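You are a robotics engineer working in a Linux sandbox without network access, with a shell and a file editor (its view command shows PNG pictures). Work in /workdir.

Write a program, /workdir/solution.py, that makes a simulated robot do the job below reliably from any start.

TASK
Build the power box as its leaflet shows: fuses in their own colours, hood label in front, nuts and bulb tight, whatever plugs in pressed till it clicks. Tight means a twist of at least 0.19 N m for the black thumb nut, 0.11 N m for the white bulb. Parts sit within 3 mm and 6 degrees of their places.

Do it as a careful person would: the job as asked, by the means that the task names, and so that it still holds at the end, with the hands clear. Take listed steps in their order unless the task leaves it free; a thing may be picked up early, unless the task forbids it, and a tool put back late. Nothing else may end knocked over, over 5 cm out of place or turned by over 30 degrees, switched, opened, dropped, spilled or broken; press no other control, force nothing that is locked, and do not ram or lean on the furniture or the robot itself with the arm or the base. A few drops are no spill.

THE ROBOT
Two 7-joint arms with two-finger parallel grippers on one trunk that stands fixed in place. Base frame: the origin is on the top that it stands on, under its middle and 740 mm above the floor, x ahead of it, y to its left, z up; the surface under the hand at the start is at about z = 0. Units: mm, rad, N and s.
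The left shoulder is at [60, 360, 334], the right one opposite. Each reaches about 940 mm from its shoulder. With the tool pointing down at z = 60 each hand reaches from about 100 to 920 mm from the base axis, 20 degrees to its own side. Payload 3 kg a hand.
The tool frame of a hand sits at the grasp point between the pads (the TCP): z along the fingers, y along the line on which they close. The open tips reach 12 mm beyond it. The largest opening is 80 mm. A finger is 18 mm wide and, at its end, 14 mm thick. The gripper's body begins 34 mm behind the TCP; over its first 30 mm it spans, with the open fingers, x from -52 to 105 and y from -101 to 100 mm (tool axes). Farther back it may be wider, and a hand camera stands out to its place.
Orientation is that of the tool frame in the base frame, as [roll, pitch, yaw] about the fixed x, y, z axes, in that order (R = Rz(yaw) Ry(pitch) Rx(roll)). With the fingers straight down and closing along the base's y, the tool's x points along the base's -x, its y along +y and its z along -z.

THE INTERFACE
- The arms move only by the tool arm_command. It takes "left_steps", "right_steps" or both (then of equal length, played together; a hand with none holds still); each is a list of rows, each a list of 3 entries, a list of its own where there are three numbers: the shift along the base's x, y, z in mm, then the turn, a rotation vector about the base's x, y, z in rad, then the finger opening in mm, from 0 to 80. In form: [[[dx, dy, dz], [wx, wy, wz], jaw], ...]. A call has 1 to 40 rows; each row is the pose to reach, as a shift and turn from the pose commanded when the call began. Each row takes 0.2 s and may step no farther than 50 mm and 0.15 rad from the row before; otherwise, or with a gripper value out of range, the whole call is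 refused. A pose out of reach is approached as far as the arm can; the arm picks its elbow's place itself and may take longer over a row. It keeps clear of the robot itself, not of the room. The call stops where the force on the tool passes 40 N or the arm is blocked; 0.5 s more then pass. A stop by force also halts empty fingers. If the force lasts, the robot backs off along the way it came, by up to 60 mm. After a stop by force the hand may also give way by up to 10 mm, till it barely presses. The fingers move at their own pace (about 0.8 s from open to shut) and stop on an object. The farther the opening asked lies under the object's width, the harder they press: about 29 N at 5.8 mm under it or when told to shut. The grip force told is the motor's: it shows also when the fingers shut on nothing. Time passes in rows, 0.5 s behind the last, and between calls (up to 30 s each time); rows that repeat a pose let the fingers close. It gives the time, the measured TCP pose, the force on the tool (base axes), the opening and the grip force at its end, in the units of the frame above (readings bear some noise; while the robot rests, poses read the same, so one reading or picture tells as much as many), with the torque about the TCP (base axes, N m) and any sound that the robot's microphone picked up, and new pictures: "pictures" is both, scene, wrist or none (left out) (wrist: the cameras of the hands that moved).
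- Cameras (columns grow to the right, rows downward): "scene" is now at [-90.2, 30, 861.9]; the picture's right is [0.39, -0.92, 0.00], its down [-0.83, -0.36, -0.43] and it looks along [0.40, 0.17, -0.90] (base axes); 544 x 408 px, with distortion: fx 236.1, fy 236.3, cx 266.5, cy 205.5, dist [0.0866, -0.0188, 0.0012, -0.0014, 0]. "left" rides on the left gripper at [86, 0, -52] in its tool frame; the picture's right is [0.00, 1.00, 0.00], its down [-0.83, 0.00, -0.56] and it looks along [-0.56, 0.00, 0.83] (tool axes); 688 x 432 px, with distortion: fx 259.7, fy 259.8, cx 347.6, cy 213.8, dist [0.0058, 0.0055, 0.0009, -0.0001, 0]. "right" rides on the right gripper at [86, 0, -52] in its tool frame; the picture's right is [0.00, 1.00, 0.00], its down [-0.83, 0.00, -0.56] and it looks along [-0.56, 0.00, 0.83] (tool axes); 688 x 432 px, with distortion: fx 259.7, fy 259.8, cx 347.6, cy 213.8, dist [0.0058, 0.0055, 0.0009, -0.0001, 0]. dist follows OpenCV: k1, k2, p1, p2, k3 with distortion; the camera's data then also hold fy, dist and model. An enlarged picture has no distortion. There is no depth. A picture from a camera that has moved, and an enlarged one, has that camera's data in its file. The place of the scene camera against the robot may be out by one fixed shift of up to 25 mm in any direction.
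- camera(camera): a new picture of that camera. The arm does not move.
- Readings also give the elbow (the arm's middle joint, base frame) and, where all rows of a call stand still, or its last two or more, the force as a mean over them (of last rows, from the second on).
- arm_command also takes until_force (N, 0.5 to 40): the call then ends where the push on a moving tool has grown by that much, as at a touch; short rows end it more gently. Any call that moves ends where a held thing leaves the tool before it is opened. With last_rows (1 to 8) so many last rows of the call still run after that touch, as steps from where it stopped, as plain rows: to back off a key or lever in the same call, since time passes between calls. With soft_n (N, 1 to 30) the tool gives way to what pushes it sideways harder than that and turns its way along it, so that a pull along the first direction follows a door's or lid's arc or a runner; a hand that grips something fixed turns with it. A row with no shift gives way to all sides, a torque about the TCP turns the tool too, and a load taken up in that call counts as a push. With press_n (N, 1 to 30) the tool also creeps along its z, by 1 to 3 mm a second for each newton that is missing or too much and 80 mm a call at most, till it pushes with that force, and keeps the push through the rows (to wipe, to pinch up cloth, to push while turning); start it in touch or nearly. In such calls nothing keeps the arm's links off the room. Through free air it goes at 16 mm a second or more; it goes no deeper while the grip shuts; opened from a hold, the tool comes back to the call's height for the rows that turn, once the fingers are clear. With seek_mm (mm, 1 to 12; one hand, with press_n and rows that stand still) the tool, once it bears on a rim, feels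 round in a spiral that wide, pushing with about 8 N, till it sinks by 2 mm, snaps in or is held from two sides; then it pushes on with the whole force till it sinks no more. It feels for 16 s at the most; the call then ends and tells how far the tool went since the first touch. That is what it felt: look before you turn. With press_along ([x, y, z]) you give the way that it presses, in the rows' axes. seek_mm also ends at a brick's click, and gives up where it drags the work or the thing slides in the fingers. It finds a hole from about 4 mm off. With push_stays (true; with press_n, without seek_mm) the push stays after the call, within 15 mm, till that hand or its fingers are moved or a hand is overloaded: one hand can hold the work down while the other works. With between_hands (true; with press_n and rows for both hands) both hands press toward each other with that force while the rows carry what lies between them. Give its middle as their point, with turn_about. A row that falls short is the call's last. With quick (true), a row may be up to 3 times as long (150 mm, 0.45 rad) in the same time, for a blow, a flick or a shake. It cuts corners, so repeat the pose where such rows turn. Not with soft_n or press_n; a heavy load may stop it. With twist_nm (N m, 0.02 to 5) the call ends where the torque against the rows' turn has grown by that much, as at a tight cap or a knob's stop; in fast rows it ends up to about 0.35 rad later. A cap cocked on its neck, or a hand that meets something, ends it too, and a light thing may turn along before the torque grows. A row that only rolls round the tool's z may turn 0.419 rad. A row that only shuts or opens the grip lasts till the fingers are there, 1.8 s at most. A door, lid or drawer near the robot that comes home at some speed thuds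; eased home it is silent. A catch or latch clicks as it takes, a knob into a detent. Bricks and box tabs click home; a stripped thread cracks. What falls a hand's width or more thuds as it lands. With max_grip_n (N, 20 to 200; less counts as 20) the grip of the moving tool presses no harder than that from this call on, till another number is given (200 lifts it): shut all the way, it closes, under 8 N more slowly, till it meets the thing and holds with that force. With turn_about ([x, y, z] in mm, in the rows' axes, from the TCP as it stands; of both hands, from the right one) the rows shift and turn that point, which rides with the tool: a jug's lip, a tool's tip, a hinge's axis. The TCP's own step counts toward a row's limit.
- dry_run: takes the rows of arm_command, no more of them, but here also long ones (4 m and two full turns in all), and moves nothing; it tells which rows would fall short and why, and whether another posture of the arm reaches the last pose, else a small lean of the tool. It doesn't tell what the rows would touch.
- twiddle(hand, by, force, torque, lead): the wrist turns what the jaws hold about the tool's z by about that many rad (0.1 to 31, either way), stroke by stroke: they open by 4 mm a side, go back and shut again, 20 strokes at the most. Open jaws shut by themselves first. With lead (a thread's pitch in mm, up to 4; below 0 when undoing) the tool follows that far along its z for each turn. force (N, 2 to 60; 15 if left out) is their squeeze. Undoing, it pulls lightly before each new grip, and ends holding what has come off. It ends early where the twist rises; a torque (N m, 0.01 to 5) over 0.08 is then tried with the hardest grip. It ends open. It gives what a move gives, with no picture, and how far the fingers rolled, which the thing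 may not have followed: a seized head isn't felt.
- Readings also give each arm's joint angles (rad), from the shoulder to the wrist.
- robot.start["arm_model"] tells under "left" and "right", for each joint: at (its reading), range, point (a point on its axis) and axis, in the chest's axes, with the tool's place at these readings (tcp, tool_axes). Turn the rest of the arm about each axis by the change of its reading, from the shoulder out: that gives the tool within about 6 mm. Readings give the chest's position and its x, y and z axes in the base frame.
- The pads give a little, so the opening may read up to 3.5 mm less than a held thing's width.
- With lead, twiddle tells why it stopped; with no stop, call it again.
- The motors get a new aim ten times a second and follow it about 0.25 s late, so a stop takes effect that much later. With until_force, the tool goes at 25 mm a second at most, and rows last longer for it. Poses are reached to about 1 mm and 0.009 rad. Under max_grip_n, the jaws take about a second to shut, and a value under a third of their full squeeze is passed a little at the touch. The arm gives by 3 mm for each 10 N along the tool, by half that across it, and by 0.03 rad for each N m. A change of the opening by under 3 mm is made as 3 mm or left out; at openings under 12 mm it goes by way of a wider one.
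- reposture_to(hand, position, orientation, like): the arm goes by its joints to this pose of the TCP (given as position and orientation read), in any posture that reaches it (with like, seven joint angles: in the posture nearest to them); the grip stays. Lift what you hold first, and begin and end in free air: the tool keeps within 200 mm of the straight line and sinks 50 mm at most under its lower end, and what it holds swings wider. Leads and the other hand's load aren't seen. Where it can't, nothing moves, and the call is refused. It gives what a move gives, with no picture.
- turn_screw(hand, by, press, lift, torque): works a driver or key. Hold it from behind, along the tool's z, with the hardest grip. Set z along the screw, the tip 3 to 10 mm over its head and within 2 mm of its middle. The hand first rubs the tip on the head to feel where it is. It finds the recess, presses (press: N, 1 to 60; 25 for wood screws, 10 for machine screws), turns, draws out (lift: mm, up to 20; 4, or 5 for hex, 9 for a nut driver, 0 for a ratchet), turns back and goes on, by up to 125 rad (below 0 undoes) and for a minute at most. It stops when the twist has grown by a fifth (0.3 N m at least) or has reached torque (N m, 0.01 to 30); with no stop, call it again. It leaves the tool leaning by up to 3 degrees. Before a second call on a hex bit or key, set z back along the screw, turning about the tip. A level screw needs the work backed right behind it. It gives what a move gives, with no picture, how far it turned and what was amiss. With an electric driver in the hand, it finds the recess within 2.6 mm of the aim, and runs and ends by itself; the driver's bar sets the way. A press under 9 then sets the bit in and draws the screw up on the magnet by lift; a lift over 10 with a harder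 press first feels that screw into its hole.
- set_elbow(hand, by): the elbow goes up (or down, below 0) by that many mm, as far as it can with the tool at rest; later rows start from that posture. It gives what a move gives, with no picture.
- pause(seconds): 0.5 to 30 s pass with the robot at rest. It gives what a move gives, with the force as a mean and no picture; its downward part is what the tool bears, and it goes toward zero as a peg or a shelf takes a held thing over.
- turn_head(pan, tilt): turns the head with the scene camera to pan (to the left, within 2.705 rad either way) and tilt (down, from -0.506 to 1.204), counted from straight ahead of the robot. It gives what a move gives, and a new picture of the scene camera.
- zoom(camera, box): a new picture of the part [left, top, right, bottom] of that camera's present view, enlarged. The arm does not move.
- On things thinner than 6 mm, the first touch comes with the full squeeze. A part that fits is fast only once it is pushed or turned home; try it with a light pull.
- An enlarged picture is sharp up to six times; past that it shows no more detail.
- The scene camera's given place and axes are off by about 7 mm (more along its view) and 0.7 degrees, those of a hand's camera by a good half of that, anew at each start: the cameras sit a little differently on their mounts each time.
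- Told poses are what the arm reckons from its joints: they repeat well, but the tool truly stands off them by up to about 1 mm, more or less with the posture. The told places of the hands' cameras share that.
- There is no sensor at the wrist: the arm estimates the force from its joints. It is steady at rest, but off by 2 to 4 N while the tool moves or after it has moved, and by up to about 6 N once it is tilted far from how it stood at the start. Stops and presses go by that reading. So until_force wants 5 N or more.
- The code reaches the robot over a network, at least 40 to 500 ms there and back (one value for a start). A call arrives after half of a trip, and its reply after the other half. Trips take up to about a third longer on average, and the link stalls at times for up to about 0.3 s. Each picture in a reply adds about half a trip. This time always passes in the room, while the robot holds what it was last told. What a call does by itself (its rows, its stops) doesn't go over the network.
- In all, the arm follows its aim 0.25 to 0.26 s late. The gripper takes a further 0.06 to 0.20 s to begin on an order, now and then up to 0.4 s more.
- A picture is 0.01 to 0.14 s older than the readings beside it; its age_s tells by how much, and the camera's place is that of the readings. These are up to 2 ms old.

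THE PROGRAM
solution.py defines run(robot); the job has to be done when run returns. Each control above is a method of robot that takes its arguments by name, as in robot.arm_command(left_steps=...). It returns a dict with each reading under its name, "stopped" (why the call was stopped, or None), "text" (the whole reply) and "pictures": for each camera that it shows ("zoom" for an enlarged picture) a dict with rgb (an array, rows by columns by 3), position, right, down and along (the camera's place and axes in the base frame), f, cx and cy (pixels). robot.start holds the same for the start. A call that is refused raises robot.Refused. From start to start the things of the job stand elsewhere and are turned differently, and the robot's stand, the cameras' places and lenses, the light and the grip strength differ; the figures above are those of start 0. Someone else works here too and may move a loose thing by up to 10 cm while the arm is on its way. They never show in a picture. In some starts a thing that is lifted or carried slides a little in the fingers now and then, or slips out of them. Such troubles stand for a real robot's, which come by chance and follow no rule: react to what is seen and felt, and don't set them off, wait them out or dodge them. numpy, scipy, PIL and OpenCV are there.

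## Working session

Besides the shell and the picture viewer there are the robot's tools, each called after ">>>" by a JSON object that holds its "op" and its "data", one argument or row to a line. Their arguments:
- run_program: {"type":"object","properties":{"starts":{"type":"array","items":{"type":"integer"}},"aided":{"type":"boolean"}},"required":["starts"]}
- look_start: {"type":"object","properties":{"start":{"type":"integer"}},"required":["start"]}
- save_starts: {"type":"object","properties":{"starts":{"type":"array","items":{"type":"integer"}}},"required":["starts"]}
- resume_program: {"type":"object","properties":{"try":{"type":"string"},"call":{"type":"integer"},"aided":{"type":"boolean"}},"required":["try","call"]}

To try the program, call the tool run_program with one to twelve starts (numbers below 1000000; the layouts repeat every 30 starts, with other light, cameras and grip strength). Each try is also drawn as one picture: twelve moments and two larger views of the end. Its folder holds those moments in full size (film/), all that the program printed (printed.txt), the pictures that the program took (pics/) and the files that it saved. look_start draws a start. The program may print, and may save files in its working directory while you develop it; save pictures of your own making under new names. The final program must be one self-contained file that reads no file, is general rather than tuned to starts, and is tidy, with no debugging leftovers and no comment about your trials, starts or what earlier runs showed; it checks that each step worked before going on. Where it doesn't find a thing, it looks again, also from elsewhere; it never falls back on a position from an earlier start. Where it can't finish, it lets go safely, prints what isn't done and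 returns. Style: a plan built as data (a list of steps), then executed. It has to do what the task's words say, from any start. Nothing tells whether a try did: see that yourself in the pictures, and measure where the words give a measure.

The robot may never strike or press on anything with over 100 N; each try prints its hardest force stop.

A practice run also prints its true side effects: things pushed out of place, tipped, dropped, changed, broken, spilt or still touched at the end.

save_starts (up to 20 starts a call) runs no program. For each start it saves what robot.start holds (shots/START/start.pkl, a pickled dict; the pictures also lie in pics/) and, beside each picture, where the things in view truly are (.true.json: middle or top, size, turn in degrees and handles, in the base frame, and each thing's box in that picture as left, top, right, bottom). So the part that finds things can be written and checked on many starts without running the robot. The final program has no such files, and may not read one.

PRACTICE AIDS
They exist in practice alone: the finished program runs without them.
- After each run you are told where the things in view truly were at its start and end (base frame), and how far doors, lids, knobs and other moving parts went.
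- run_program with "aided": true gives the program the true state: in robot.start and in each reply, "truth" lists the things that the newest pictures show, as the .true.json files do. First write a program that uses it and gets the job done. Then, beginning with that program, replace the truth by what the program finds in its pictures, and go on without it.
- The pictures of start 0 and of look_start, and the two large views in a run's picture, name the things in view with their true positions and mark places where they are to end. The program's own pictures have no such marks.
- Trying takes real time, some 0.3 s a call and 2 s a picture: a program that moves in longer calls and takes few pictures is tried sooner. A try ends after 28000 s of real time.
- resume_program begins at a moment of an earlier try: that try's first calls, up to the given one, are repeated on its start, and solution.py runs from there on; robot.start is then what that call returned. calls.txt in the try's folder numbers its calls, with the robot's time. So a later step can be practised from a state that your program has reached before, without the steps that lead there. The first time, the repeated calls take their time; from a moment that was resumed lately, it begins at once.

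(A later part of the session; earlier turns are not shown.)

```bash
cd /workdir; cat src/50_search*; cat src/80_bench*
```

```text
# ---------------------------------------------------------------------------
# Finding things
# ---------------------------------------------------------------------------

RESTING = 0.35


def table_colour(view):
    """The colour of the table in a view of most of it."""
    pixels = view.project(np.mgrid[0:550:10, -400:400:10, 0:1].reshape(3, -1).T)
    columns, rows = pixels[view.inside(pixels)].astype(int).T
    return np.median(view.rgb[rows, columns], 0)


def suitabilities(rgb, table):
    """How well pixels suit each of COLOURS, judged against the table's colour."""
    def suitability(bounds):
        inside = [np.minimum(f - low, high - f) / soft for f, (low, high), soft in zip(features, bounds, (0.04, 0.04, 0.12))]
        return np.clip(np.minimum.reduce(inside), -1, 1)

    logs = np.log((rgb + np.float32(8)) / np.float32(table + 8))
    features = logs[..., 0] - logs[..., 1], logs[..., 2] - logs[..., 1], logs.max(-1)
    maps, black = {colour: suitability(bounds) for colour, bounds in COLOURS.items()}, suitability(BLACK)
    for colour, also in (("dark", black), ("green", np.minimum(black, 0.4)), ("print", np.minimum(-maps["table"], 0.15))):
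        maps[colour] = np.maximum(maps[colour], also)
    return list(maps.values())


class Tints:
    """How well each pixel of a view suits each of COLOURS, from -1 to 1; 0 where the fingers are in the way."""

    TAKEN = -0.3

    def __init__(self, view, table):
        self.view, self.lids = view, np.zeros(view.rgb.shape[:2], np.float16)
        self.maps, smooth = np.zeros((len(COLOURS), *view.rgb.shape[:2]), np.float16), cv2.GaussianBlur(view.rgb, (3, 3), 0)
        for top in range(0, len(smooth), 64):
            self.maps[:, top:top + 64] = suitabilities(smooth[top:top + 64], table)
        self.maps[:, view.rgb.max(-1) == 0] = 0
        for shape, frame in view.screens:
            for solid in shape.solids:
                self.maps[(slice(None), *self.cover(frame(solid.rings), 1.5))] = 0

    def of(self, colour):
        return self.maps[list(COLOURS).index(colour)]

    def cover(self, corners, margin):
        """Rows and columns of the pixels on a convex body that is grown by `margin` mm."""
        points = self.view.before(corners.reshape(-1, 3))
        if len(points) == 0:
            return np.zeros((2, 0), int)
        hull = cv2.convexHull(np.round(self.view.project(points)).astype(np.int32))
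        mask = np.zeros(self.maps.shape[1:], np.uint8)
        cv2.fillConvexPoly(mask, hull, 1)
        pad = int(2 * abs(margin) * self.view.focal[0] / max(self.view.depth(points).mean(), 50))
        cv2.polylines(mask, [hull], True, int(margin >= 0), 1 + pad)
        x, y, wide, high = cv2.boundingRect(mask)
        rows, columns = np.nonzero(mask[y:y + high, x:x + wide])
        return rows + y, columns + x

    def reserve(self, corners):
        """Keeps the pixels on a body in the search, whatever lies around it."""
        self.lids[tuple(self.cover(corners, 3))] = np.inf

    def explain(self, items):
        """Takes the pixels that (solids, frame) pairs account for out of the search; a solid's top hides all that are lower."""
        bodies = [(frame(solid.rings).reshape(-1, 3), solid.colour) for solids, frame in items for solid in solids if solid.colour]
        for corners, colour in sorted(bodies, key=lambda body: -body[0][:, 2].max()):
            top, (rows, columns) = corners[:, 2].max(), self.cover(corners, 8 if colour == "card" else 3)
            own = self.lids[rows, columns] < top + 3
            if colour in COLOURS:
                own &= self.of(colour)[rows, columns] > -0.9
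            rows, columns = rows[own], columns[own]
            self.maps[:, rows, columns] = np.where(self.maps[:, rows, columns] == 0, 0, self.TAKEN)
            lid = tuple(self.cover(corners[corners[:, 2] > top - 3], -3))
            self.lids[lid] = np.maximum(self.lids[lid], top)

    def confine(self, outline):
        """Takes all that lies beyond the table out of the search."""
        inside = np.zeros(self.maps.shape[1:], bool)
        inside[tuple(self.cover(np.c_[outline, np.zeros(4)], 0))] = True
        self.maps[:, ~inside] = np.minimum(self.maps[:, ~inside], 0)

    def at(self, colours, points):
        pixels = self.view.project(points) + 0.5
        inside = self.view.inside(pixels)
        pixels = np.where(inside[..., None], pixels, 0).astype(int)
        return self.maps[colours, pixels[..., 1], pixels[..., 0]] * inside

    def around(self, colour, points, radius):
        """The mean suitability for a colour within about `radius` mm of each point."""
        shrink = max(1, round(radius * self.view.focal[0] / self.view.depth(points).mean() / 2))
        small = cv2.resize(np.maximum(np.float32(self.of(colour)), 0), None, fx=1 / shrink, fy=1 / shrink,
                           interpolation=cv2.INTER_AREA)
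        pixels = self.view.project(points)
        columns, rows = np.clip(pixels / shrink, 0, np.array(small.shape[::-1]) - 1).astype(int).T
        return cv2.GaussianBlur(small, (0, 0), 1.2)[rows, columns] * self.view.inside(pixels)

    def agreement(self, kind, places, axes):
        """For many poses of a kind: the area that shows in its colours less that which doesn't, and all that shows."""
        points, normals, colours = kind.paint
        points = placed(points, places, axes)
        rays = self.view.frame.p - points
        facing = np.maximum(0, np.einsum("npi,npi->np", rays, normals @ axes.transpose(0, 2, 1)))
        facing *= self.view.frame.p[2] ** 2 * np.einsum("npi,npi->np", rays, rays) ** -1.5
        values = self.at(colours, points)
        return (facing * values).sum(1), (facing * (values != 0)).sum(1)


def table_outline(tints):
    """The table's corners, from where its colour shows."""
    grid = np.mgrid[-150:900:10, -1100:1100:10, 0:1][..., 0].transpose(1, 2, 0)
    shows = np.any([t.at(0, grid) > 0 for t in tints], 0)
    labels, count = ndimage.label(ndimage.binary_dilation(ndimage.binary_opening(shows, iterations=2)))
    sizes = np.bincount(labels[labels > 0])
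    return cv2.boxPoints(cv2.minAreaRect(grid[sizes[labels] > 0.08 * sizes.max()][:, :2].astype(np.float32)))


def within(outline, points, margin=0):
    """Which points lie inside a rectangle by at least the margin."""
    sides = outline[[1, 3]] - outline[0]
    along = (points[..., :2] - outline[0]) @ unit(sides).T
    return ((along > margin) & (along < np.linalg.norm(sides, axis=1) - margin)).all(-1)


def usualness(kind, frame, floor=0):
    """A bonus for standing upright on the table or in a holder, none for resting in a known way, a penalty for any other pose."""
    slopes = np.abs(np.arccos(np.clip([R[2, 2] for R in (frame.R, np.eye(3), *kind.lying)], -1, 1)))
    like = np.abs(slopes[1:] - slopes[0]) < 0.09
    rests = np.abs(kind.lowest(frame) - np.array([0, kind.perch, floor])) < max(2, kind.radius / 35)
    return 0.08 if like[0] and rests[:2].any() else 0.0 if like.any() and rests.any() else -0.08


@dataclass
class Find:
    """A pose, how well its edges and its colours match the picture (1 at best), and the edges and area that it explains."""
    frame: Frame
    support: float
    match: float
    evidence: np.ndarray
    bonus: float

    @property
    def likeness(self):
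        return (self.support + self.match) / 2


def likeliest(finds):
    most = 1 + np.abs([find.evidence for find in finds]).max(0)
    return max(finds, key=lambda find: 0.5 * find.likeness + 0.35 * (find.evidence / most).sum() + find.bonus)


class Search:
    """A search for a kind of thing in some views, among others (shape, frame) that may hide it or hold it up."""

    def __init__(self, kind, tints, others):
        self.kind, self.tints, self.others = kind, tints, others
        self.relief, self.tried = Relief(others), []

    def floor(self, points):
        return self.relief.heights(points, 0)

    def area(self, places, axes):
        return sum(t.agreement(self.kind, places, axes)[0] for t in self.tints)

    def peaks(self, spots, heights, count):
        """The points over the spots, at these heights, around which the main colour shows most."""
        kind, grid = self.kind, np.vstack([np.c_[spots, np.broadcast_to(z, len(spots))] for z in heights])
        heat = sum(t.around(kind.colour, grid, kind.radius / 3) for t in self.tints)
        for _ in range(count):
            best = grid[heat.argmax()]
            heat[np.linalg.norm((grid - best) * (1, 1, 0.5), axis=1) < 0.7 * kind.radius] = -np.inf
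            self.tried.append(best)
            yield best

    def colour_pose(self, hearts, turns, lift, free=(0, 0, 1)):
        """The pose that covers the colours best, sought from each of the places with each of the turns.

        It turns only about the `free` axes; `lift` tells from its heart and its skin how far it has to rise."""
        def best_of(hearts, axes):
            places, shape = (hearts - axes @ kind.heart).reshape(-1, 3), axes.shape[:2]
            rise = lift(hearts.reshape(-1, 3), placed(kind.skin, places, axes.reshape(-1, 3, 3)))[:, None] * Z
            scores = self.area(places + rise, axes.reshape(-1, 3, 3)).reshape(shape)
            best = np.arange(len(scores)), scores.argmax(1)
            return (hearts + rise.reshape(*shape, 3))[best], axes[best], scores[best]

        kind, rng = self.kind, np.random.default_rng(0)
        hearts, axes = np.broadcast_arrays(np.array(list(hearts))[:, None, :, None], np.array(turns))
        hearts, axes, scores = best_of(hearts[..., 0], axes)
        for size, keep in zip(np.geomspace(2, 0.06, 14), (12, 8, 6, 4, 3, 3, 2, 2, 2, 2, 2, 2, 2, 2)):
            top = np.argsort(-scores)[:keep]
            steps = rng.normal(size=(len(top), 50, 6)) * np.linspace(0, size, 50)[:, None]
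            spins = Rotation.from_rotvec(steps[..., 3:].reshape(-1, 3) * free * 0.3).as_matrix().reshape(len(top), 50, 3, 3)
            hearts, axes, scores = best_of(hearts[top, None] + steps[..., :3] * kind.radius / 4, spins @ axes[top, None])
        best = scores.argmax()
        return Frame(hearts[best] - axes[best] @ kind.heart, axes[best])

    def standing(self, points):
        """The level of an upright thing at each place: in a holder if there is anything, else on the table."""
        return self.kind.perch * (self.floor(points) > 0)

    def into_place(self, hearts, skins):
        return self.standing(hearts) - skins[..., 2].min(1)

    def onto_floor(self, hearts, skins):
        return self.floor(hearts) - skins[..., 2].min(1)

    def into_touch(self, hearts, skins):
        """The rise after which a pose neither floats nor is sunk in, but for a few points that may be in a hole."""
        gaps = np.sort(skins[..., 2] - self.floor(skins))
        return np.maximum(np.clip(0, -gaps[:, gaps.shape[1] // 5], 3 - gaps[:, 0]), -skins[..., 2].min(1))

    def quarter_turns(self, pose):
        """The pose, and those of its quarter turns about the vertical that the colours can't tell from it."""
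        heart, kept = pose(self.kind.heart), []
        poses = [Frame(heart, about(Z, yaw)) @ pose.shifted(-heart) for yaw in (0, 180, 90, 270)]
        areas = self.area(*stacked(poses))
        for turned, area in zip(poses, areas):
            if not kept or (area > 0.7 * areas[0] and not any(self.kind.alike(turned, other, 7) for other in kept)):
                kept.append(self.kind.plain(turned))
        return kept

    def slid(self, pose, rise):
        """A pose that is moved along the nearest camera's line of sight until it has risen by so much."""
        sight = min((pose(self.kind.middle) - t.view.frame.p for t in self.tints), key=np.linalg.norm)
        return pose.shifted(sight * rise / sight[2])

    def settled(self, pose):
        """An upright pose, stood on the table or in a holder if that isn't far."""
        rise = self.standing(pose.p) - pose.p[2]
        return self.slid(pose, rise) if pose.R[2, 2] > 0.99 and abs(rise) < 8 else pose

    def lain(self, pose):
        """A pose that is nearly one of lying on a floor, made exactly so; any other is only kept out of the table."""
        kind, pose = self.kind, self.slid(pose, max(0, -1.5 - self.kind.lowest(pose)))
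        floor = self.floor(pose(kind.heart))
        for R, spin in itertools.product(kind.lying, kind.spins[:1 if kind.symmetry == ROUND else None]):
            up = kind.plain(pose).R @ (R @ spin.R)[2]
            if angle_between(up, Z) < 9 and abs(kind.lowest(pose) - floor) < 4:
                return kind.resting(*pose(kind.middle)[:2], turn(np.cross(up, Z)) @ pose.R, floor)
        return pose

    def guesses(self, spots):
        """Poses worth a closer look, each with its doubt."""
        kind, floors, shift = self.kind, self.floor(spots), 2 + self.kind.radius / 60
        stances, turns = (np.eye(3), *kind.lying), np.array([about(Z, yaw) for yaw in np.arange(0, 360, 12)])
        cov = doubt((shift, shift, RESTING), (0.5 + kind.shaky, 0.5 + kind.shaky, 1 + 60 * shift / kind.radius))
        options = [(np.eye(3), self.standing(spots), self.into_place)]
        options += [(R, floors, self.onto_floor) for R in stances[not floors.any():] if kind.grips]
        for R, levels, lift in options:
            hearts = self.peaks(spots, [levels + kind.resting(0, 0, R)(kind.heart)[2]], 5)
            yield from ((turned, cov) for turned in self.quarter_turns(self.colour_pose(hearts, turns @ R, lift)))
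        if kind.grips:
            hearts = self.peaks(spots, np.arange(10, min(floors.max(), 120) + 70, 14), 4)
            yield kind.plain(self.colour_pose(hearts, np.vstack([turns @ R for R in stances]), self.into_touch, 1)), doubt(shift, 5)

    def plausibility(self, frame):
        """How usual a pose is, less a penalty if it floats or is sunk into other things, other than into a holder."""
        kind, heart = self.kind, frame(self.kind.heart)
        perched = kind.perch and frame.R[2, 2] > 0.95 and abs(frame.p[2] - kind.perch) < 4 and heart[2] > self.floor(heart)
        amiss = 0 if perched else abs(self.into_touch(heart[None], frame(kind.skin)[None])[0])
        return usualness(kind, frame, self.floor(heart)) - min(amiss / 50, 0.25)

    def appraise(self, pose, cov, bonus=0.0):
        """Fits a pose to each view by itself, as the cameras don't quite agree."""
        kind = self.kind
        fits = [fit_edges([(kind.shape, t.view)], pose, cov, self.others) for t in self.tints]
        area, shown = sum(np.ravel(t.agreement(kind, *stacked([fit.frame]))) for t, fit in zip(self.tints, fits))
        found, length = np.array([fit.support * fit.shown for fit in fits]) + 1e-6, sum(fit.shown for fit in fits)
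        frame = pose.nudged(np.average([pose.step_to(fit.frame) for fit in fits], 0, found))
        support, match = found.sum() / max(length, 25), area / max(shown, 0.12 * len(kind.paint[0]))
        return Find(frame, support, match, np.array([found.sum() - 0.3 * length, area]), bonus + self.plausibility(frame))

    def near(self, spots, expected=(), rounds=3):
        """The likeliest find near the spots; `expected` may hold more guesses."""
        kind, finds = self.kind, [self.appraise(*guess) for guess in (*expected, *self.guesses(spots))]
        best = likeliest(finds)
        if kind.twin is not None:
            best = likeliest([*finds, self.appraise(kind.twin_of(best.frame), doubt(1 + kind.radius / 60, 1))])
        if kind.grips and best.support < 0.55:
            best = likeliest([best, self.appraise(best.frame, doubt(4, 5, pivot=best.frame.R @ kind.middle))])
        best.frame = self.lain(best.frame)
        spots = spots[np.linalg.norm(spots[:, None] - np.array(self.tried)[:, :2], axis=2).min(1) > 25]
        if best.likeness > 0.55 or rounds == 1 or len(spots) == 0:
            return best
        return max(best, self.near(spots, (), rounds - 1), key=lambda find: find.likeness + find.bonus)


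# ---------------------------------------------------------------------------
# The bench: what stands where, and getting about in it
# ---------------------------------------------------------------------------

OPEN_AIR = (430, 0, 400)


@dataclass(eq=False)
class Thing:
    """A thing on its own, in a hand or built into another thing; `local` is its frame within that carrier's.

    `ghosts` are poses at which it was expected in vain, `searches` counts how often it wasn't found anywhere."""
    kind: Kind
    local: Frame
    carrier: object = None
    lost: bool = False
    ghosts: list = field(default_factory=list)
    searches: int = 0

    @property
    def frame(self):
        return self.carrier.frame @ self.local if self.carrier else self.local

    @property
    def middle(self):
        return self.frame(self.kind.middle)

    @property
    def corners(self):
        return self.frame(self.kind.shape.corners)

    @property
    def top(self):
        return np.r_[self.middle[:2], self.corners[:, 2].max()]

    @property
    def height_doubt(self):
        return RESTING if usualness(self.kind, self.frame) >= 0 else 1.5

    def put(self, frame, carrier=None):
        self.local, self.carrier, self.lost = (carrier.frame.inv @ frame if carrier else frame), carrier, False

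    def lose(self, last):
        self.local, self.carrier, self.lost = last, None, True

    def is_near(self, other, mm):
        return other is not self and np.linalg.norm(other.middle - self.middle) < self.kind.radius + other.kind.radius + mm

    def is_under(self, other):
        return self.kind.shape.gaps(self.frame.inv([(*other.middle[:2], 5)]))[0] < 10

    def bears(self, other):
        return not other.carrier and self.kind.shape.gaps(self.frame.inv(other.frame.p[None]))[0] < 0


def surroundings(outline):
    """The wall behind the table and the benches beside it."""
    (_, right), (far, left) = np.sort(outline, 0)[1:3]
    return Kind("surroundings", [block(far + 195, 0, 400, 2000, 0, 1500, None),
                                 *(block(400, y, 1100, 800, 0, 280, None) for y in (right - 500, left + 500))], None)


class Bench:
    """Both arms and all things, and the ways between them."""

    def __init__(self, robot):
        readings = dict(robot.start)
        self.arms = [Arm(robot, readings, side) for side in ("left", "right")]
        self.things, self.fixtures, self.reliefs = [], [MOUNTS], {}

    def other(self, arm):
        return self.arms[arm is self.arms[0]]

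    def first(self, kind):
        return next(thing for thing in self.things if thing.kind is kind)

    def relief(self, without=None):
        """The relief of all that isn't in a hand; it is made anew only when something has moved."""
        items = [(t.kind, t.frame) for t in self.things if t is not without and t.carrier not in self.arms]
        key = len(self.fixtures), *(frame.p.tobytes() for _, frame in items)
        if key not in self.reliefs:
            self.reliefs = {**dict(list(self.reliefs.items())[-1:]), key: Relief([(kind, Frame()) for kind in self.fixtures] + items)}
        return self.reliefs[key]

    def room(self, arm, without=None, standing=False):
        """The obstacles for one arm, with the other one parked or where it is standing."""
        other = self.other(arm)
        return Room(self.relief(without), [*TRUNK, *other.chain.rods((other.q if standing else other.parking)[None])])

    def rooms(self, without):
        return {arm: self.room(arm, without) for arm in self.arms}

    def cargo(self, arm):
        return arm.load.local(arm.load.kind.skin) if arm.load else np.zeros((1, 3))

    def ways(self, arm, tools, prices, jaw, without=None, rise=0):
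        """The ways to those of the tool poses that are clear and within reach, by their index."""
        room, (places, axes) = self.room(arm, without), stacked(tools)
        costs = np.where(room.over(placed(self.cargo(arm), places, axes), 4, 4), prices, np.inf)
        return ways_to(arm, room, places, axes, jaw, costs + room.crowding(places, axes, jaw), rise)

    def travel(self, way, rise=0):
        """Brings the tool to `rise` mm above a way's pose: up into the open, across by the joints, and down."""
        arm, start, goal = way.arm, way.arm.tool, way.tool.raised(rise)
        jaw = arm.jaw if arm.load else way.jaw
        (q,), (reached,) = arm.chain.solve(*stacked([goal]), way.q[None], 15, relax=False)
        route = reached and find_route(arm.chain, self.room(arm, standing=True), arm.q, q, max(arm.opening, jaw), self.cargo(arm))
        if not route:
            self.back_off(arm)
            raise arm.failure(goal, "there is no clear way")
        up, swings, down = route
        try:
            arm.follow(up)
            for posture in swings:
                arm.swing(posture)
            if abs(jaw - arm.jaw) > 1:
                arm.set_jaw(jaw)
            arm.follow(down[1:-1])
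        except Setback as setback:
            arm.failures.append(goal)
            if isinstance(setback, Balk) or arm.is_at(start, 10):
                self.back_off(arm)
            raise
        arm.move(goal)

    def go(self, way, rise=0):
        """Travels, with the other arm out of the way."""
        idle = self.other(way.arm)
        if not idle.parked:
            try:
                self.travel(Way(0, idle, idle.chain.pose(idle.parking), idle.parking, idle.jaw))
            except Setback:
                raise way.arm.failure(way.tool, "the other arm can't make room") from None
            idle.parked = True
        self.travel(way, rise)

    def back_off(self, arm):
        """Moves the tool a little toward the open; where the arm can't go that way, it feels for another."""
        start, rng = arm.tool, np.random.default_rng(len(arm.failures))
        path = climb(arm.chain, self.room(arm, standing=True), arm.q, arm.opening, self.cargo(arm))
        way_out = start.shifted(40 * (Z if start.p[2] < 280 else unit(OPEN_AIR - start.p)))
        arm.glide(arm.chain.pose(path[:3][-1]) if len(path) > 1 else way_out)
        if arm.is_at(start, 6):
            arm.glide(start.shifted(20 * unit(Z + rng.normal(size=3))), until_force=6)
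```

```bash
cd /workdir; cat src/40_parts*; cat src/20_view*
```

```text
# ---------------------------------------------------------------------------
# The gripper, in its tool frame
# ---------------------------------------------------------------------------

def slab(x, y, z):
    """A level rectangle between two pairs of bounds."""
    return ring(np.mean(x), np.mean(y), z, np.ptp(x), np.ptp(y))


def loft(*rings):
    return Solid(rings, None, edges=False)


FINGER = Shape([loft(slab((-8.8, 9), (0, 15), -6.4), slab((-8.8, 9), (0, 14.2), 9.5), slab((-7, 7), (0, 13), 11.3)),
                loft(slab((-10.4, 10.4), (15, 24), -21.3), slab((-9, 9), (8, 15.4), -6.4)),
                loft(slab((-11.4, 11.4), (11.5, 26.5), -36), slab((-11.4, 11.4), (11.5, 26), -22))])
PALM = Shape([loft(slab((-32, 32), (-101, 101), -110), slab((-32, 32), (-101, 101), -85),
                   slab((-21, 21), (-101, 101), -60), slab((-14, 14), (-100, 100), -34)),
              loft(slab((-52, -28), (-16, 16), -84), slab((-52, -28), (-16, 16), -46)),
              loft(slab((73, 110), (-16, 16), -87), slab((73, 110), (-16, 16), -47)),
              loft(slab((28, 82), (-12, 12), -100), slab((28, 82), (-12, 12), -70)),
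              lathe(0, 0, [(46, -200), (46, -110)], None, 12, edges=False)])
HAND_BALLS = np.array([*((0, y, z, 21) for y in (-80, -40, 0, 40, 80) for z in (-53, -93)), (91, 0, -65, 15),
                       (57, 0, -86, 19), (-27, 0, -62, 28), *((0, 0, z, 44) for z in (-138, -195, -245)),
                       (0, 29, 6, 8), (0, -29, 6, 8), (0, 34, -28, 12), (0, -34, -28, 12)])
FINGER_SKIN, PALM_SKIN = FINGER.skin(4), PALM.skin(11)
PAD = np.array([(x, 0, z) for x in np.arange(-8.5, 9) for z in np.arange(-6, 11.3)])
FINGER_EDGES = np.array([
    [(9.0, 9.37, 9.1), (9.11, 9.32, -6.4)], [(8.05, 0.59, 9.77), (8.98, 14.2, 9.36)],
    [(8.98, 14.2, 9.36), (9.14, 14.25, -6.38)], [(9.12, 7.94, -6.42), (-7.87, 7.97, -6.38)],
    [(-7.87, 7.97, -6.38), (-7.94, 0.29, -6.15)], [(9.12, 7.94, -6.42), (10.52, 16.61, -21.57)],
    [(9.14, 15.41, -6.13), (10.41, 24.06, -21.03)], [(11.39, 11.62, -23.57), (10.88, 15.91, -23.32)]])


def finger_frames(opening):
    return [flat(0, opening / 2), flat(0, -opening / 2, yaw=180)]


def finger_lines(opening):
    one = FINGER_EDGES + Y * opening / 2
    return Lines(*np.concatenate([one, one * (1, -1, 1)]).transpose(1, 0, 2))


# ---------------------------------------------------------------------------
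# The parts; each frame sits under the middle of the part as it stands when built in
# ---------------------------------------------------------------------------

ROUND = 24
DEPTHS = (0, 4, 8, 11, 13, 15, 17)


@dataclass(frozen=True)
class Grip:
    """The pads close across `width`, along the bearing `across` of the part.

    `height` is where they hold it from straight above, `slanted` where they may hold it at a slant, and
    `depths` how far back from those places they may stay. On a ball they may also be rolled."""
    across: float
    width: float
    height: float
    slanted: tuple = ()
    depths: tuple = (0, 4, 8)
    rolls: tuple = (0,)


@dataclass(eq=False)
class Kind:
    """`symmetry` counts the like poses in a full turn about z; `lying` lists the other ways to rest on a table;
    `perch` is how high it stands in its holder, and a `shaky` one is better put down lying.
    After the turn `twin` it looks nearly the same; if that is `subtle`, it shows only from very near."""
    name: str
    solids: list
    colour: str
    symmetry: int = 1
    grips: tuple = ()
    lying: tuple = ()
    perch: float = 0
    shaky: bool = False
    twin: np.ndarray = None
    subtle: bool = False

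    @cached_property
    def radius(self):
        return np.linalg.norm(np.ptp(np.vstack([s.rings.reshape(-1, 3) for s in self.solids]), axis=0)) / 2

    @cached_property
    def shape(self):
        return Shape(self.solids, np.clip(self.radius / 40, 0.7, 2.5))

    @cached_property
    def middle(self):
        return (self.shape.corners.min(0) + self.shape.corners.max(0)) / 2

    @cached_property
    def skin(self):
        return self.shape.skin(np.clip(self.radius / 8, 5, 12))

    @cached_property
    def spins(self):
        return [flat(0, 0, yaw=360 * k / self.symmetry) for k in range(self.symmetry)]

    @cached_property
    def holds(self):
        """The ways to hold it from straight above, and all ways to hold it."""
        return [Holds(self, list(possible_holds(self, slanted))) for slanted in (False, True)]

    @cached_property
    def paint(self):
        """Points on the bare coloured faces: their places, normals and indices into COLOURS."""
        patches = []
        for index, solid in enumerate(self.solids):
            if solid.colour in COLOURS:
                points, normals = solid.surface(min(self.radius / 7, 15))
                bare = self.shape.gaps(points + 0.4 * normals) > 0
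                for mark in (s for s in self.solids[index + 1:] if s.mark):
                    planes = mark.faces()[2]
                    bare &= ((points - 0.5 * normals) @ planes[:, :3].T > planes[:, 3]).any(1)
                patches.append(np.c_[points, normals, np.full(len(points), list(COLOURS).index(solid.colour))][bare])
        patches = np.vstack(patches)
        return patches[:, :3], patches[:, 3:6], patches[:, 6].astype(int)

    @cached_property
    def heart(self):
        """The middle of the faces in its main colour."""
        return self.paint[0][self.paint[2] == list(COLOURS).index(self.colour)].mean(0)

    def plain(self, frame):
        """The like pose of a round part that has its x level and its y rising; any other part's as it is."""
        if self.symmetry != ROUND or abs(frame.R[2, 2]) > 0.9999:
            return frame
        return frame @ flat(0, 0, yaw=np.degrees(np.arctan2(-frame.R[2, 0], frame.R[2, 1])))

    def nearest(self, frame, other):
        """Of the poses that are like `frame`, the one that is turned least from the other."""
        R, pitch = frame.R.T @ other.R, 360 / self.symmetry
        yaw = np.degrees(np.arctan2(R[1, 0] - R[0, 1], R[0, 0] + R[1, 1]))
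        return frame @ flat(0, 0, yaw=yaw if self.symmetry == ROUND else pitch * round(yaw / pitch))

    def alike(self, a, b, mm, degrees=12):
        """Whether two poses of the part differ by less than this, at its middle."""
        return (a @ Frame(self.middle)).is_near(self.nearest(b, a) @ Frame(self.middle), mm, degrees)

    def twin_of(self, frame):
        return frame @ Frame(self.middle, self.twin) @ Frame(-self.middle)

    def lowest(self, frame):
        return frame(self.shape.corners)[:, 2].min()

    def resting(self, x, y, R, level=0.0):
        """The part turned by R, with its middle over (x, y) and its lowest point on the level."""
        return Frame((*((x, y) - (R @ self.middle)[:2]), level - (self.shape.corners @ R[2]).min()), R)


def both(make):
    return [make(side) for side in (-1, 1)]


def fuse(colour):
    return Kind(f"{colour} fuse", [
        block(0, 0, 29, 9, 12, 34, colour, 1), *both(lambda s: block(8.5 * s, 0, 7.8, 1.5, 0, 12, "mirror")),
        *both(lambda s: slot(8.5 * s, 0, 4, 2.4, 34, "mirror"))], colour, 2,
        (Grip(90, 9, 27, (23,)), Grip(0, 29, 27, (17, 22, 27), DEPTHS)), (about(X, 90), about(Y, 90)), 8, True)


WELLS = [(x, y) for x in (-80, -40, 0) for y in (-26, 26)]
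STUDS = (-112, 32)
GLOBE = [(22.5 * np.cos(a), 43.5 + 22.5 * np.sin(a)) for a in np.radians(np.arange(-60, 85, 12))]

CHASSIS = Kind("chassis", [
    block(0, 0, 288.2, 143.9, 0, 14, "steel", 3), slot(0, 0, 276.5, 132.5, 22, corner=2), slot(0, 0, 268.2, 124.1, 22),
    *both(lambda s: block(136.2 * s, 0, 4, 131, 14, 22, "dark", edges=False)),
    *both(lambda s: block(0, 64.1 * s, 275, 4, 14, 22, "dark", edges=False)),
    block(-40, 0, 120, 94, 14, 32, "dark", 3), *(circle(x, y, 16.6, 32) for x, y in WELLS),
    *(lathe(x, 0, [(6.9, 14), (6.9, 81.5)], "dark") for x in STUDS),
    *(lathe(x, 0, [(3, 81.5), (3, 99), (2.8, 100.5)], "steel") for x in STUDS),
    block(78, -42, 36, 18, 14, 30, "red", 2), block(78, 42, 36, 18, 14, 30, "blue", 2),
    *(slot(78 + x, y, 8.9, 2.5, 30) for x in (-8.5, 8.5) for y in (-42, 42)),
    block(78, 0, 32.1, 32.1, 14, 30, "white", 2), *(slot(78 + x, y, 7.1, 2.5, 30) for x in (-8, 8) for y in (-8, 8)),
    block(119.1, 0, 11.4, 57, 14, 29.8, "dark"), slot(119.1, 0, 2.5, 48.6, 29.8)], "dark", twin=about(Z, 180))
CELL = Kind("cell", [
    lathe(0, 0, [(16, 0), (16, 65.3), (15.3, 66)], "blue"), circle(0, 0, 13.5, 66, "red"),
    lathe(0, 0, [(6.5, 66), (6.5, 68)], "steel")], "blue", ROUND, (Grip(0, 32, 61, (56, 45, 33, 21, 9), (0, 4)),),
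    (about(X, 90), about(X, 180)), 14, twin=about(X, 180))
RED_FUSE, BLUE_FUSE = fuse("red"), fuse("blue")
RELAY = Kind("relay", [
    block(0, 0, 28, 28, 12, 38.5, "yellow", 1),
    *(block(x, y, 6.3, 1.5, 0, 12, "mirror") for x in (-8, 8) for y in (-8, 8))], "yellow", 2,
    (Grip(90, 28, 32, (27,)), Grip(0, 28, 32, (27,)), Grip(90, 28, 39)), (about(X, 90), about(Y, 90)),
    twin=about(Z, 90), subtle=True)
BOARD = Kind("charger board", [
    block(0, 0, 1.8, 47.5, 0, 58, "green"), block(0, 0, 9.6, 35.6, 36.4, 56.8, "mirror"),
    *both(lambda s: slot(3 * s, 0, 3.6, 35.6, 56.8, "white", edges=False))], "white", 2,
    (Grip(0, 9.6, 51, (47,)), Grip(90, 47.5, 51, (45, 35, 53), DEPTHS), Grip(0, 9.6, 56)),
    (about(Y, 84), about(X, 90)), 5, True)
PLATE = Kind("contact plate", [
    block(0, 0, 168, 80, 0, 6, "orange", 10), block(0, 0, 59, 13, 6, 18, "dark", 1),
    *both(lambda s: circle(72 * s, 0, 3.5, 6)), *both(lambda s: slot(0, 26 * s, 108, 14, 6))], "orange", 2,
    (Grip(90, 13, 19, (21,), (0, 2)), Grip(0, 59, 19, (21,), (0, 2))))
NUT = Kind("thumb nut", [
    lathe(0, 0, [(12.4, 3.5), (12.4, 15)], "dark"), circle(0, 0, 3.1, 15),
    lathe(0, 0, [(7, 0), (7, 3.5)], "dark")], "dark", ROUND, (Grip(0, 25, 15, (9,), DEPTHS),),
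    (about(X, 90), about(X, 180)), twin=about(X, 180))
HOOD = Kind("hood", [
    block(0, 0, 283.4, 139.6, 0, 105, "orange"), block(0, 0, 69.5, 14, 122.5, 135, "dark", 1),
    *both(lambda s: block(30 * s, 0, 9, 12, 105, 122.5, "dark", edges=False)),
    lathe(-92, 0, [(14, 105), (14, 124.5)], "white"), circle(-92, 0, 9, 124.5),
    lathe(92, 0, [(13, 105), (13, 121.5)], "dark"), circle(92, 0, 7.5, 121.5)], "orange", 1,
    (Grip(90, 14, 130, (129,), (0, 4)), Grip(0, 69.5, 130, (129,), (0, 4))), perch=14, twin=about(Z, 180))
PLUG = Kind("plug", [
    lathe(0, 0, [(4.75, 0), (4.75, 13)], "red"), lathe(0, 0, [(12, 13), (12, 19)], "red"),
    lathe(0, 0, [(7.3, 19), (7.3, 26.5)], "red"),
    lathe(0, 0, [(11.5, 26.5), (12.8, 28), (12.8, 40.3), (11.3, 42)], "red")], "red", ROUND,
    (Grip(0, 25.5, 36, (33, 29)),), (about(X, 86), about(X, 180)), 6, True, about(X, 180))
BULB = Kind("bulb", [
    lathe(0, 0, [(6, 0), (6, 14)], "mirror"), lathe(0, 0, [(9, 14), (11, 24)], "white"), lathe(0, 0, GLOBE, "white")],
    "white", ROUND, (Grip(0, 45, 46, (43.5,), (2,), (0, -25, 25, -50, 50)),), (about(X, 68),), 6, True)
RACK = Kind("rack", [
    block(0, 0, 280, 70, 0, 20, "wood", 3), slot(10, 0, 24, 20, 20), circle(110, 0, 5.1, 20),
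    *(slot(x, 0, 26, 2.7, 20) for x in (-110, -50)), slot(60, 0, 2.7, 49.5, 20)], "wood")
STAND = Kind("bulb stand", [lathe(0, 0, [(30, 0), (30, 22)], "wood"), circle(0, 0, 7, 22)], "wood", ROUND)
LEAFLET = Kind("leaflet", [
    Solid([slab((0.571 * z, 190 - 0.11 * z), (-211, 211), z) for z in np.linspace(0, 266, 12)], "card", edges=False),
    slot(0, 0, 306, 422, 0, "print").at(Frame((76, 0, 133), about(Y, -60.3)))], "print")
MOUNTS = Kind("robot's feet", [
    lathe(0, 0, [(53, 0), (53, 48)], "steel", edges=False), block(-20, 0, 156, 62, 0, 102, "steel", edges=False),
    *both(lambda s: block(18, 360 * s, 226, 190, 0, 18, "steel", 40, edges=False)),
    *both(lambda s: block(25, 360 * s, 210, 150, 0, 70, "steel", 50, edges=False))], "steel")
COLUMNS = [*both(lambda s: lathe(60, 360 * s, [(70, 0), (70, 300)], "steel")), block(-20, 0, 80, 50, 100, 400, "steel")]

# The robot's fixed bodies as rods (end, end, radius), with the berth that it gives them.
TRUNK = [((3, 0, 100), (-175, 0, 860), 21), ((-60, 0, 75), (10, 0, 75), 38), ((0, 0, 0), (0, 0, 20), 62),
         *both(lambda s: ((59, 360 * s, 0), (59, 360 * s, 102), 112)),
         *both(lambda s: ((60, 360 * s, 140), (60, 360 * s, 334), 68))]


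# ---------------------------------------------------------------------------
# Pictures
# ---------------------------------------------------------------------------

FAINT_EDGE = 0.08

# Bounds of log(red / green), log(blue / green) and log(brightness), each against the table's.
COLOURS = {
    "table": ((-0.07, 0.06), (-0.07, 0.06), (-0.5, 0.5)), "wood": ((0.05, 0.26), (-0.45, -0.07), (-0.9, 1)),
    "red": ((0.72, 9), (-0.4, 0.5), (-9, 9)), "orange": ((0.27, 1.0), (-9, -0.2), (-9, 9)),
    "yellow": ((-0.2, 0.3), (-9, -0.42), (-1.1, 9)), "green": ((-9, -0.16), (-0.8, 0.12), (-9, -0.2)),
    "blue": ((-9, -0.14), (0.3, 9), (-9, 9)), "white": ((-0.25, 0.08), (0.06, 0.36), (-0.4, 9)),
    "dark": ((-0.25, 0.12), (0.02, 0.38), (-9, -0.38)), "steel": ((-0.25, 0.08), (0.06, 0.38), (-9, 9))}
COLOURS["print"] = COLOURS["white"]
BLACK = ((-0.3, 0.3), (-0.3, 0.4), (-9, -1.15))


class View:
    """One picture without distortion, with its camera; `correction` is the camera's true frame within the told one."""

    def __init__(self, picture, correction=Frame()):
        self.rgb = np.ascontiguousarray(picture["rgb"])
        u, _, vt = np.linalg.svd(np.array([picture["right"], picture["down"], picture["along"]], float).T)
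        self.told = Frame(picture["position"], u @ vt)
        self.frame = self.told @ correction
        self.focal = np.array([picture["f"], picture.get("fy", picture["f"])], float)
        self.centre = np.array([picture["cx"], picture["cy"]], float)
        self.size = np.array(self.rgb.shape[1::-1])
        self.screens = []

    @cached_property
    def tones(self):
        """Log colours, in which an edge between dark faces counts like one between bright faces."""
        return cv2.GaussianBlur(np.log(self.rgb.astype(np.float32) + 25), (0, 0), 0.8)

    @cached_property
    def grain(self):
        """The direction of the edge at each pixel as (cos, sin) of twice its normal's angle; zero off edges."""
        gx, gy = (cv2.Sobel(self.tones, cv2.CV_32F, *order, ksize=1) for order in ((1, 0), (0, 1)))
        power = (gx * gx + gy * gy).mean(-1)
        pooled = np.maximum(cv2.dilate(power, np.ones((5, 5))), 0) + FAINT_EDGE ** 2
        return np.dstack([(gx * gx - gy * gy).mean(-1), 2 * (gx * gy).mean(-1)]) / pooled[..., None]

    def depth(self, points):
        return (points - self.frame.p) @ self.frame.R[:, 2]

    def before(self, corners):
        """Points that span the part of a convex body that lies before the camera."""
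        depth = self.depth(corners) - 10
        front, back = depth > 0, depth <= 0
        share = depth[front, None] / (depth[front, None] - depth[back])
        cuts = corners[front, None] + share[..., None] * (corners[back] - corners[front, None])
        return np.vstack([corners[front], cuts.reshape(-1, 3)])

    def project(self, points):
        v = (np.asarray(points, float) - self.frame.p) @ self.frame.R
        return np.clip(v[..., :2] / np.maximum(v[..., 2:], 1e-3), -100, 100) * self.focal + self.centre

    def inside(self, pixels, margin=0):
        x, y = np.moveaxis(pixels, -1, 0)
        return (np.minimum(x, y) >= margin) & (x <= self.size[0] - 1 - margin) & (y <= self.size[1] - 1 - margin)

    def cut(self, points, border):
        """The part of this view that holds the points, with so many mm around them."""
        pixels, pad = self.project(points), 12 + border * self.focal[0] / max(self.depth(points).min(), 50)
        low = np.clip(pixels.min(0) - pad, 0, self.size - 8).astype(int)
        high = np.clip(pixels.max(0) + pad, low + 8, self.size).astype(int)
        part = object.__new__(View)
        vars(part).update(frame=self.frame, focal=self.focal, screens=self.screens, size=high - low,
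                          centre=self.centre - low, rgb=self.rgb[low[1]:high[1], low[0]:high[0]])
        return part

    def screened(self, points, others=()):
        """Which points are behind the robot's fingers or one of the other (shape, frame) pairs."""
        hidden = np.zeros(len(points), bool)
        for shape, frame in [*self.screens, *others]:
            back = frame.inv
            hidden |= shape.hides(back(self.frame.p), back(points))
        return hidden


def sample(image, pixels):
    pixels = pixels.astype(np.float32)
    return cv2.remap(image, pixels[..., 0], pixels[..., 1], cv2.INTER_LINEAR, borderMode=cv2.BORDER_REPLICATE)


class Edges:
    """The edge points of a shape that show in one view, and how their pixels follow a step of the shape."""

    def __init__(self, shape, frame, view, others=()):
        index = shape.seen_edges(frame.inv(view.frame.p))
        points = frame(shape.points[index])
        keep = view.inside(view.project(points), 3) & (view.depth(points) > 20)
        keep[keep] = ~view.screened(points[keep], others)
        index, self.points, self.view = index[keep], points[keep], view
        self.arms, self.weight = self.points - frame.p, shape.weight[index]
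        self.pixels = view.project(self.points)
        self.along = unit(view.project(self.points + 0.1 * shape.tangents[index] @ frame.R.T) - self.pixels)
        self.across = self.along[:, ::-1] * (1, -1)
        slope = np.stack([((view.project(self.points + 0.1 * e) - self.pixels) * self.across).sum(1) * 10
                          for e in np.eye(3)], 1)
        self.rates = np.c_[slope, np.cross(self.arms, slope)]
        self.scale = view.focal[0] / view.depth(self.points)

    def scores(self, steps, blur):
        """How well the edges run along the picture's after each of these steps, give or take `blur` mm."""
        some = slice(None, None, len(self.points) // 150 + 1)
        grain = cv2.GaussianBlur(self.view.grain, (0, 0), max(1.0, blur * self.scale.mean()))
        moved = self.points[some] + steps[:, None, :3] + np.cross(steps[:, None, 3:], self.arms[some])
        nx, ny = self.across[some].T
        agreement = (sample(grain, self.view.project(moved)) * np.c_[nx * nx - ny * ny, 2 * nx * ny]).sum(-1)
        return agreement @ self.weight[some] * some.step * max(1.0, blur * self.scale.mean())

    def probe(self, reach):
        """Reads the picture across each edge point, `reach` mm to either side."""
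        half = int(np.clip(np.ceil(reach * self.scale.max()), 3, 60))
        line = self.pixels[:, None] + self.across[:, None] * np.arange(-half - 2, half + 3)[:, None]
        tones = sum(sample(self.view.tones, line + self.along[:, None] * s) for s in (-2, 0, 2)) / 3
        rise = np.sqrt(((tones[:, 2:] - tones[:, :-2]) ** 2).mean(-1))
        before, here, after = rise[:, :-2], rise[:, 1:-1], rise[:, 2:]
        self.peaks = np.where((here > before) & (here >= after), here ** 2 / (here ** 2 + FAINT_EDGE ** 2), 0)
        self.places = np.arange(-half, half + 1) + np.clip(
            0.5 * (before - after) / np.minimum(before - 2 * here + after, -1e-6), -1, 1)

    def match(self, step, spread):
        """After this step: the offset in pixels of the likeliest edge for each point, and its weight."""
        width = np.maximum(spread * self.scale, 0.7)[:, None]
        merit = self.peaks * np.exp(-0.5 * ((self.places - (self.rates @ step)[:, None]) / width) ** 2)
        best = np.arange(len(merit)), merit.argmax(1)
        return self.places[best], merit[best] * self.weight


def doubt(shift, degrees, R=np.eye(3), pivot=(0, 0, 0)):
    """Covariance of a pose from its spreads along and about the axes R, which meet `pivot` away from its origin."""
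    sigma = np.r_[np.broadcast_to(shift, 3), np.radians(np.broadcast_to(degrees, 3))]
    root = np.block([[R, cross_matrix(pivot) @ R], [0 * R, R]]) * sigma
    return root @ root.T


@dataclass
class Fit:
    """A fitted pose with its covariance, the share of its edges that were found, and how many show."""
    frame: Frame
    cov: np.ndarray
    support: float = 0.0
    shown: float = 0.0


def fit_edges(pairs, guess, cov, others=()):
    """The pose near `guess` at which the edges of the (shape, view) pairs lie on those in the pictures."""
    def edges_at(frame):
        return [e for e in (Edges(shape, frame, view, others) for shape, view in pairs) if len(e.points) > 3]

    frame, prior, root = guess, np.linalg.inv(cov), np.linalg.cholesky(cov)
    pairs = [(shape, view.cut(guess(shape.corners), 10 + 3 * np.sqrt(cov.max()))) for shape, view in pairs]
    edges = edges_at(frame)
    if not edges:
        return Fit(guess, cov)
    spread = np.sqrt(np.mean(np.concatenate([((e.rates @ root) ** 2).sum(1) / e.scale ** 2 for e in edges])))
    draws, share = np.random.default_rng(0).normal(size=(1500, 6)), 1.0
    while spread * share > 0.8 and edges:
        steps = np.vstack([np.zeros(6), draws @ root.T * share * 1.2])
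        total = steps + guess.step_to(frame)
        merit = sum(e.scores(steps, 0.3 * spread * share) for e in edges) / sum(e.weight.sum() for e in edges)
        frame = frame.nudged(steps[np.argmax(merit - 0.004 * (total @ prior * total).sum(1))])
        edges, share = edges_at(frame), share / 2
    for spread in (0.9, 0.5, 0.25, 0.15):
        edges = edges_at(frame)
        if not edges:
            return Fit(guess, cov)
        rates = np.vstack([e.rates for e in edges])
        trust = np.concatenate([0.1 / (0.4 ** 2 + (0.1 * e.scale) ** 2) for e in edges])
        step = np.zeros(6)
        for e in edges:
            e.probe(3 * spread)
        for _ in range(6):
            offsets, found = np.concatenate([e.match(step, spread) for e in edges], 1)
            information = rates.T @ (rates * (found * trust)[:, None]) + prior
            step = np.linalg.solve(information, rates.T @ (found * trust * offsets) - prior @ guess.step_to(frame))
        support = sum(e.match(step, 0.3)[1].sum() for e in edges)
        frame = frame.nudged(step)
    shown = sum(e.weight.sum() for e in edges)
    return Fit(frame, np.linalg.inv(information), support / shown, shown)
```

```bash
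cd /workdir; ls runs | tail -32 | tr '\n' ' '; echo; cat dev/t14.py; head -c 2500 runs/051_start203/printed.txt
```

```text
051_start181 051_start183 051_start185 051_start189 051_start190 051_start191 051_start192 051_start198 051_start199 051_start203 052_start10 052_start12 052_start17 052_start203 052_start22 052_start25 052_start26 052_start28 052_start8 052_start9 053_start28 054_start205 054_start206 054_start207 054_start208 054_start209 054_start210 054_start211 054_start212 054_start213 054_start214 055_start143 
"""replays examine: t14.py run:call ..."""
from harness import *
import harness
from PIL import Image
class Fake:
    def __init__(s,d,n):
        calls=[int(l.split()[0]) for l in open(d+'/calls.txt') if l.split()[-1]=='zoom']
        s.files=[f for c,f in zip(calls,sorted(glob.glob(d+'/pics/*_zoom.png'),key=lambda f:int(os.path.basename(f).split('_')[0]))) if c>n]
    def zoom(s,**k):
        f=s.files.pop(0); return {'pictures':{'zoom':dict(json.load(open(f[:-3]+'json')),rgb=np.array(Image.open(f).convert('RGB')))}}
def replay(d,n):
    b=restore(None,f'{d}/ex_{n:04d}.pkl'); m=0
    for l in open(d+'/log.txt'):
        w=l.split()
        if w and w[0]=='examine' and m<=n: last=w
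        if w and w[0].isdigit(): m=int(w[0])
        if m>n: break
    arm=b.arms[last[1]=='right']; t=b.things[int(last[2])]; arm.robot=Fake(d,n); before=t.frame; out={}
    near=Search.near
    def nr(se,*a):
        out['f']=near(se,*a); out['v']=se.tints[0].view; return out['f']
    Search.near=nr
    try: b.examine(arm,t); msg='ok'
    except Setback as e: msg=str(e)[4:]
    finally: Search.near=near
    if 'f' not in out: print(n,msg); return None
    f=out['f']; print(d[-7:],n,t.kind.name[:6],np.round(before.p),'->',f.frame,'%.2f s%.2f b%.2f'%(f.likeness,f.support,f.bonus),msg[-12:])
    im=draw(out['v'],[(t.kind.shape,f.frame)],1,.7); return im
if __name__=='__main__':
    ims=[];labs=[]
    for a in sys.argv[1:]:
        d,ns=a.split(':'); d='/workdir/runs/'+d; have=sorted(int(f[-8:-4]) for f in glob.glob(d+'/ex_*.pkl'))
        for n in ns.split(','):
            n=min(h for h in have if h>=int(n)); im=replay(d,n)
            if im is not None: ims.append(im); labs.append(f'{d[-2:]}:{n}')
    if os.path.exists('v/a.png'): os.remove('v/a.png')
    mont('v/a.png',4,.45,ims,labs)
done: cell 1 into its well
done: cell 2 into its well
done: cell 3 into its well
done: cell 4 into its well
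done: cell 5 into its well
done: cell 6 into its well
done: red fuse into the red holder
blue fuse into the blue holder: the blue fuse is stuck in the rack
blue fuse into the blue holder: the blue fuse is stuck in the rack
blue fuse into the blue holder: the blue fuse is stuck in the rack
blue fuse into the blue holder: the blue fuse is stuck in the rack
blue fuse into the blue holder: the blue fuse is stuck in the rack
blue fuse into the blue holder: the blue fuse is stuck in the rack
blue fuse into the blue holder: the blue fuse is stuck in the rack
blue fuse into the blue holder: the blue fuse is stuck in the rack
blue fuse into the blue holder: the blue fuse is stuck in the rack
blue fuse into the blue holder: the blue fuse is stuck in the rack
blue fuse into the blue holder: the blue fuse is stuck in the rack
blue fuse into the blue holder: the blue fuse is stuck in the rack
blue fuse into the blue holder: the blue fuse is stuck in the rack
blue fuse into the blue holder: the blue fuse slipped out of the fingers
blue fuse into the blue holder: the rack isn't where it was
blue fuse into the blue holder: the arm didn't get where it was sent
blue fuse into the blue holder: the rack isn't where it was
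blue fuse into the blue holder: the blue fuse isn't where it was
blue fuse into the blue holder: the blue fuse lies otherwise than was thought
blue fuse into the blue holder: the blue fuse lies otherwise than was thought
blue fuse into the blue holder: the blue fuse lies otherwise than was thought
blue fuse into the blue holder: the arm didn't get where it was sent
blue fuse into the blue holder: the blue fuse slipped out of the fingers
blue fuse into the blue holder: the chassis isn't where it was
blue fuse into the blue holder: the rack isn't where it was
blue fuse into the blue holder: the arm didn't get where it was sent
blue fuse into the blue holder: something is in the way of the blue fuse
blue fuse into the blue holder: the blue fuse slipped out of the fingers
blue fuse into the blue holder: the rack isn't where it was
blue fuse into the blue holder: the blue fuse lies otherwise than was thought
blue fuse into the blue holder: something is in the way of the blue fuse
blue fuse into the blue holder: something is in the way of the blue fuse
blue fuse into the blue holder: something is in the way of the blue fuse
blue fuse into the blue holder: th
```

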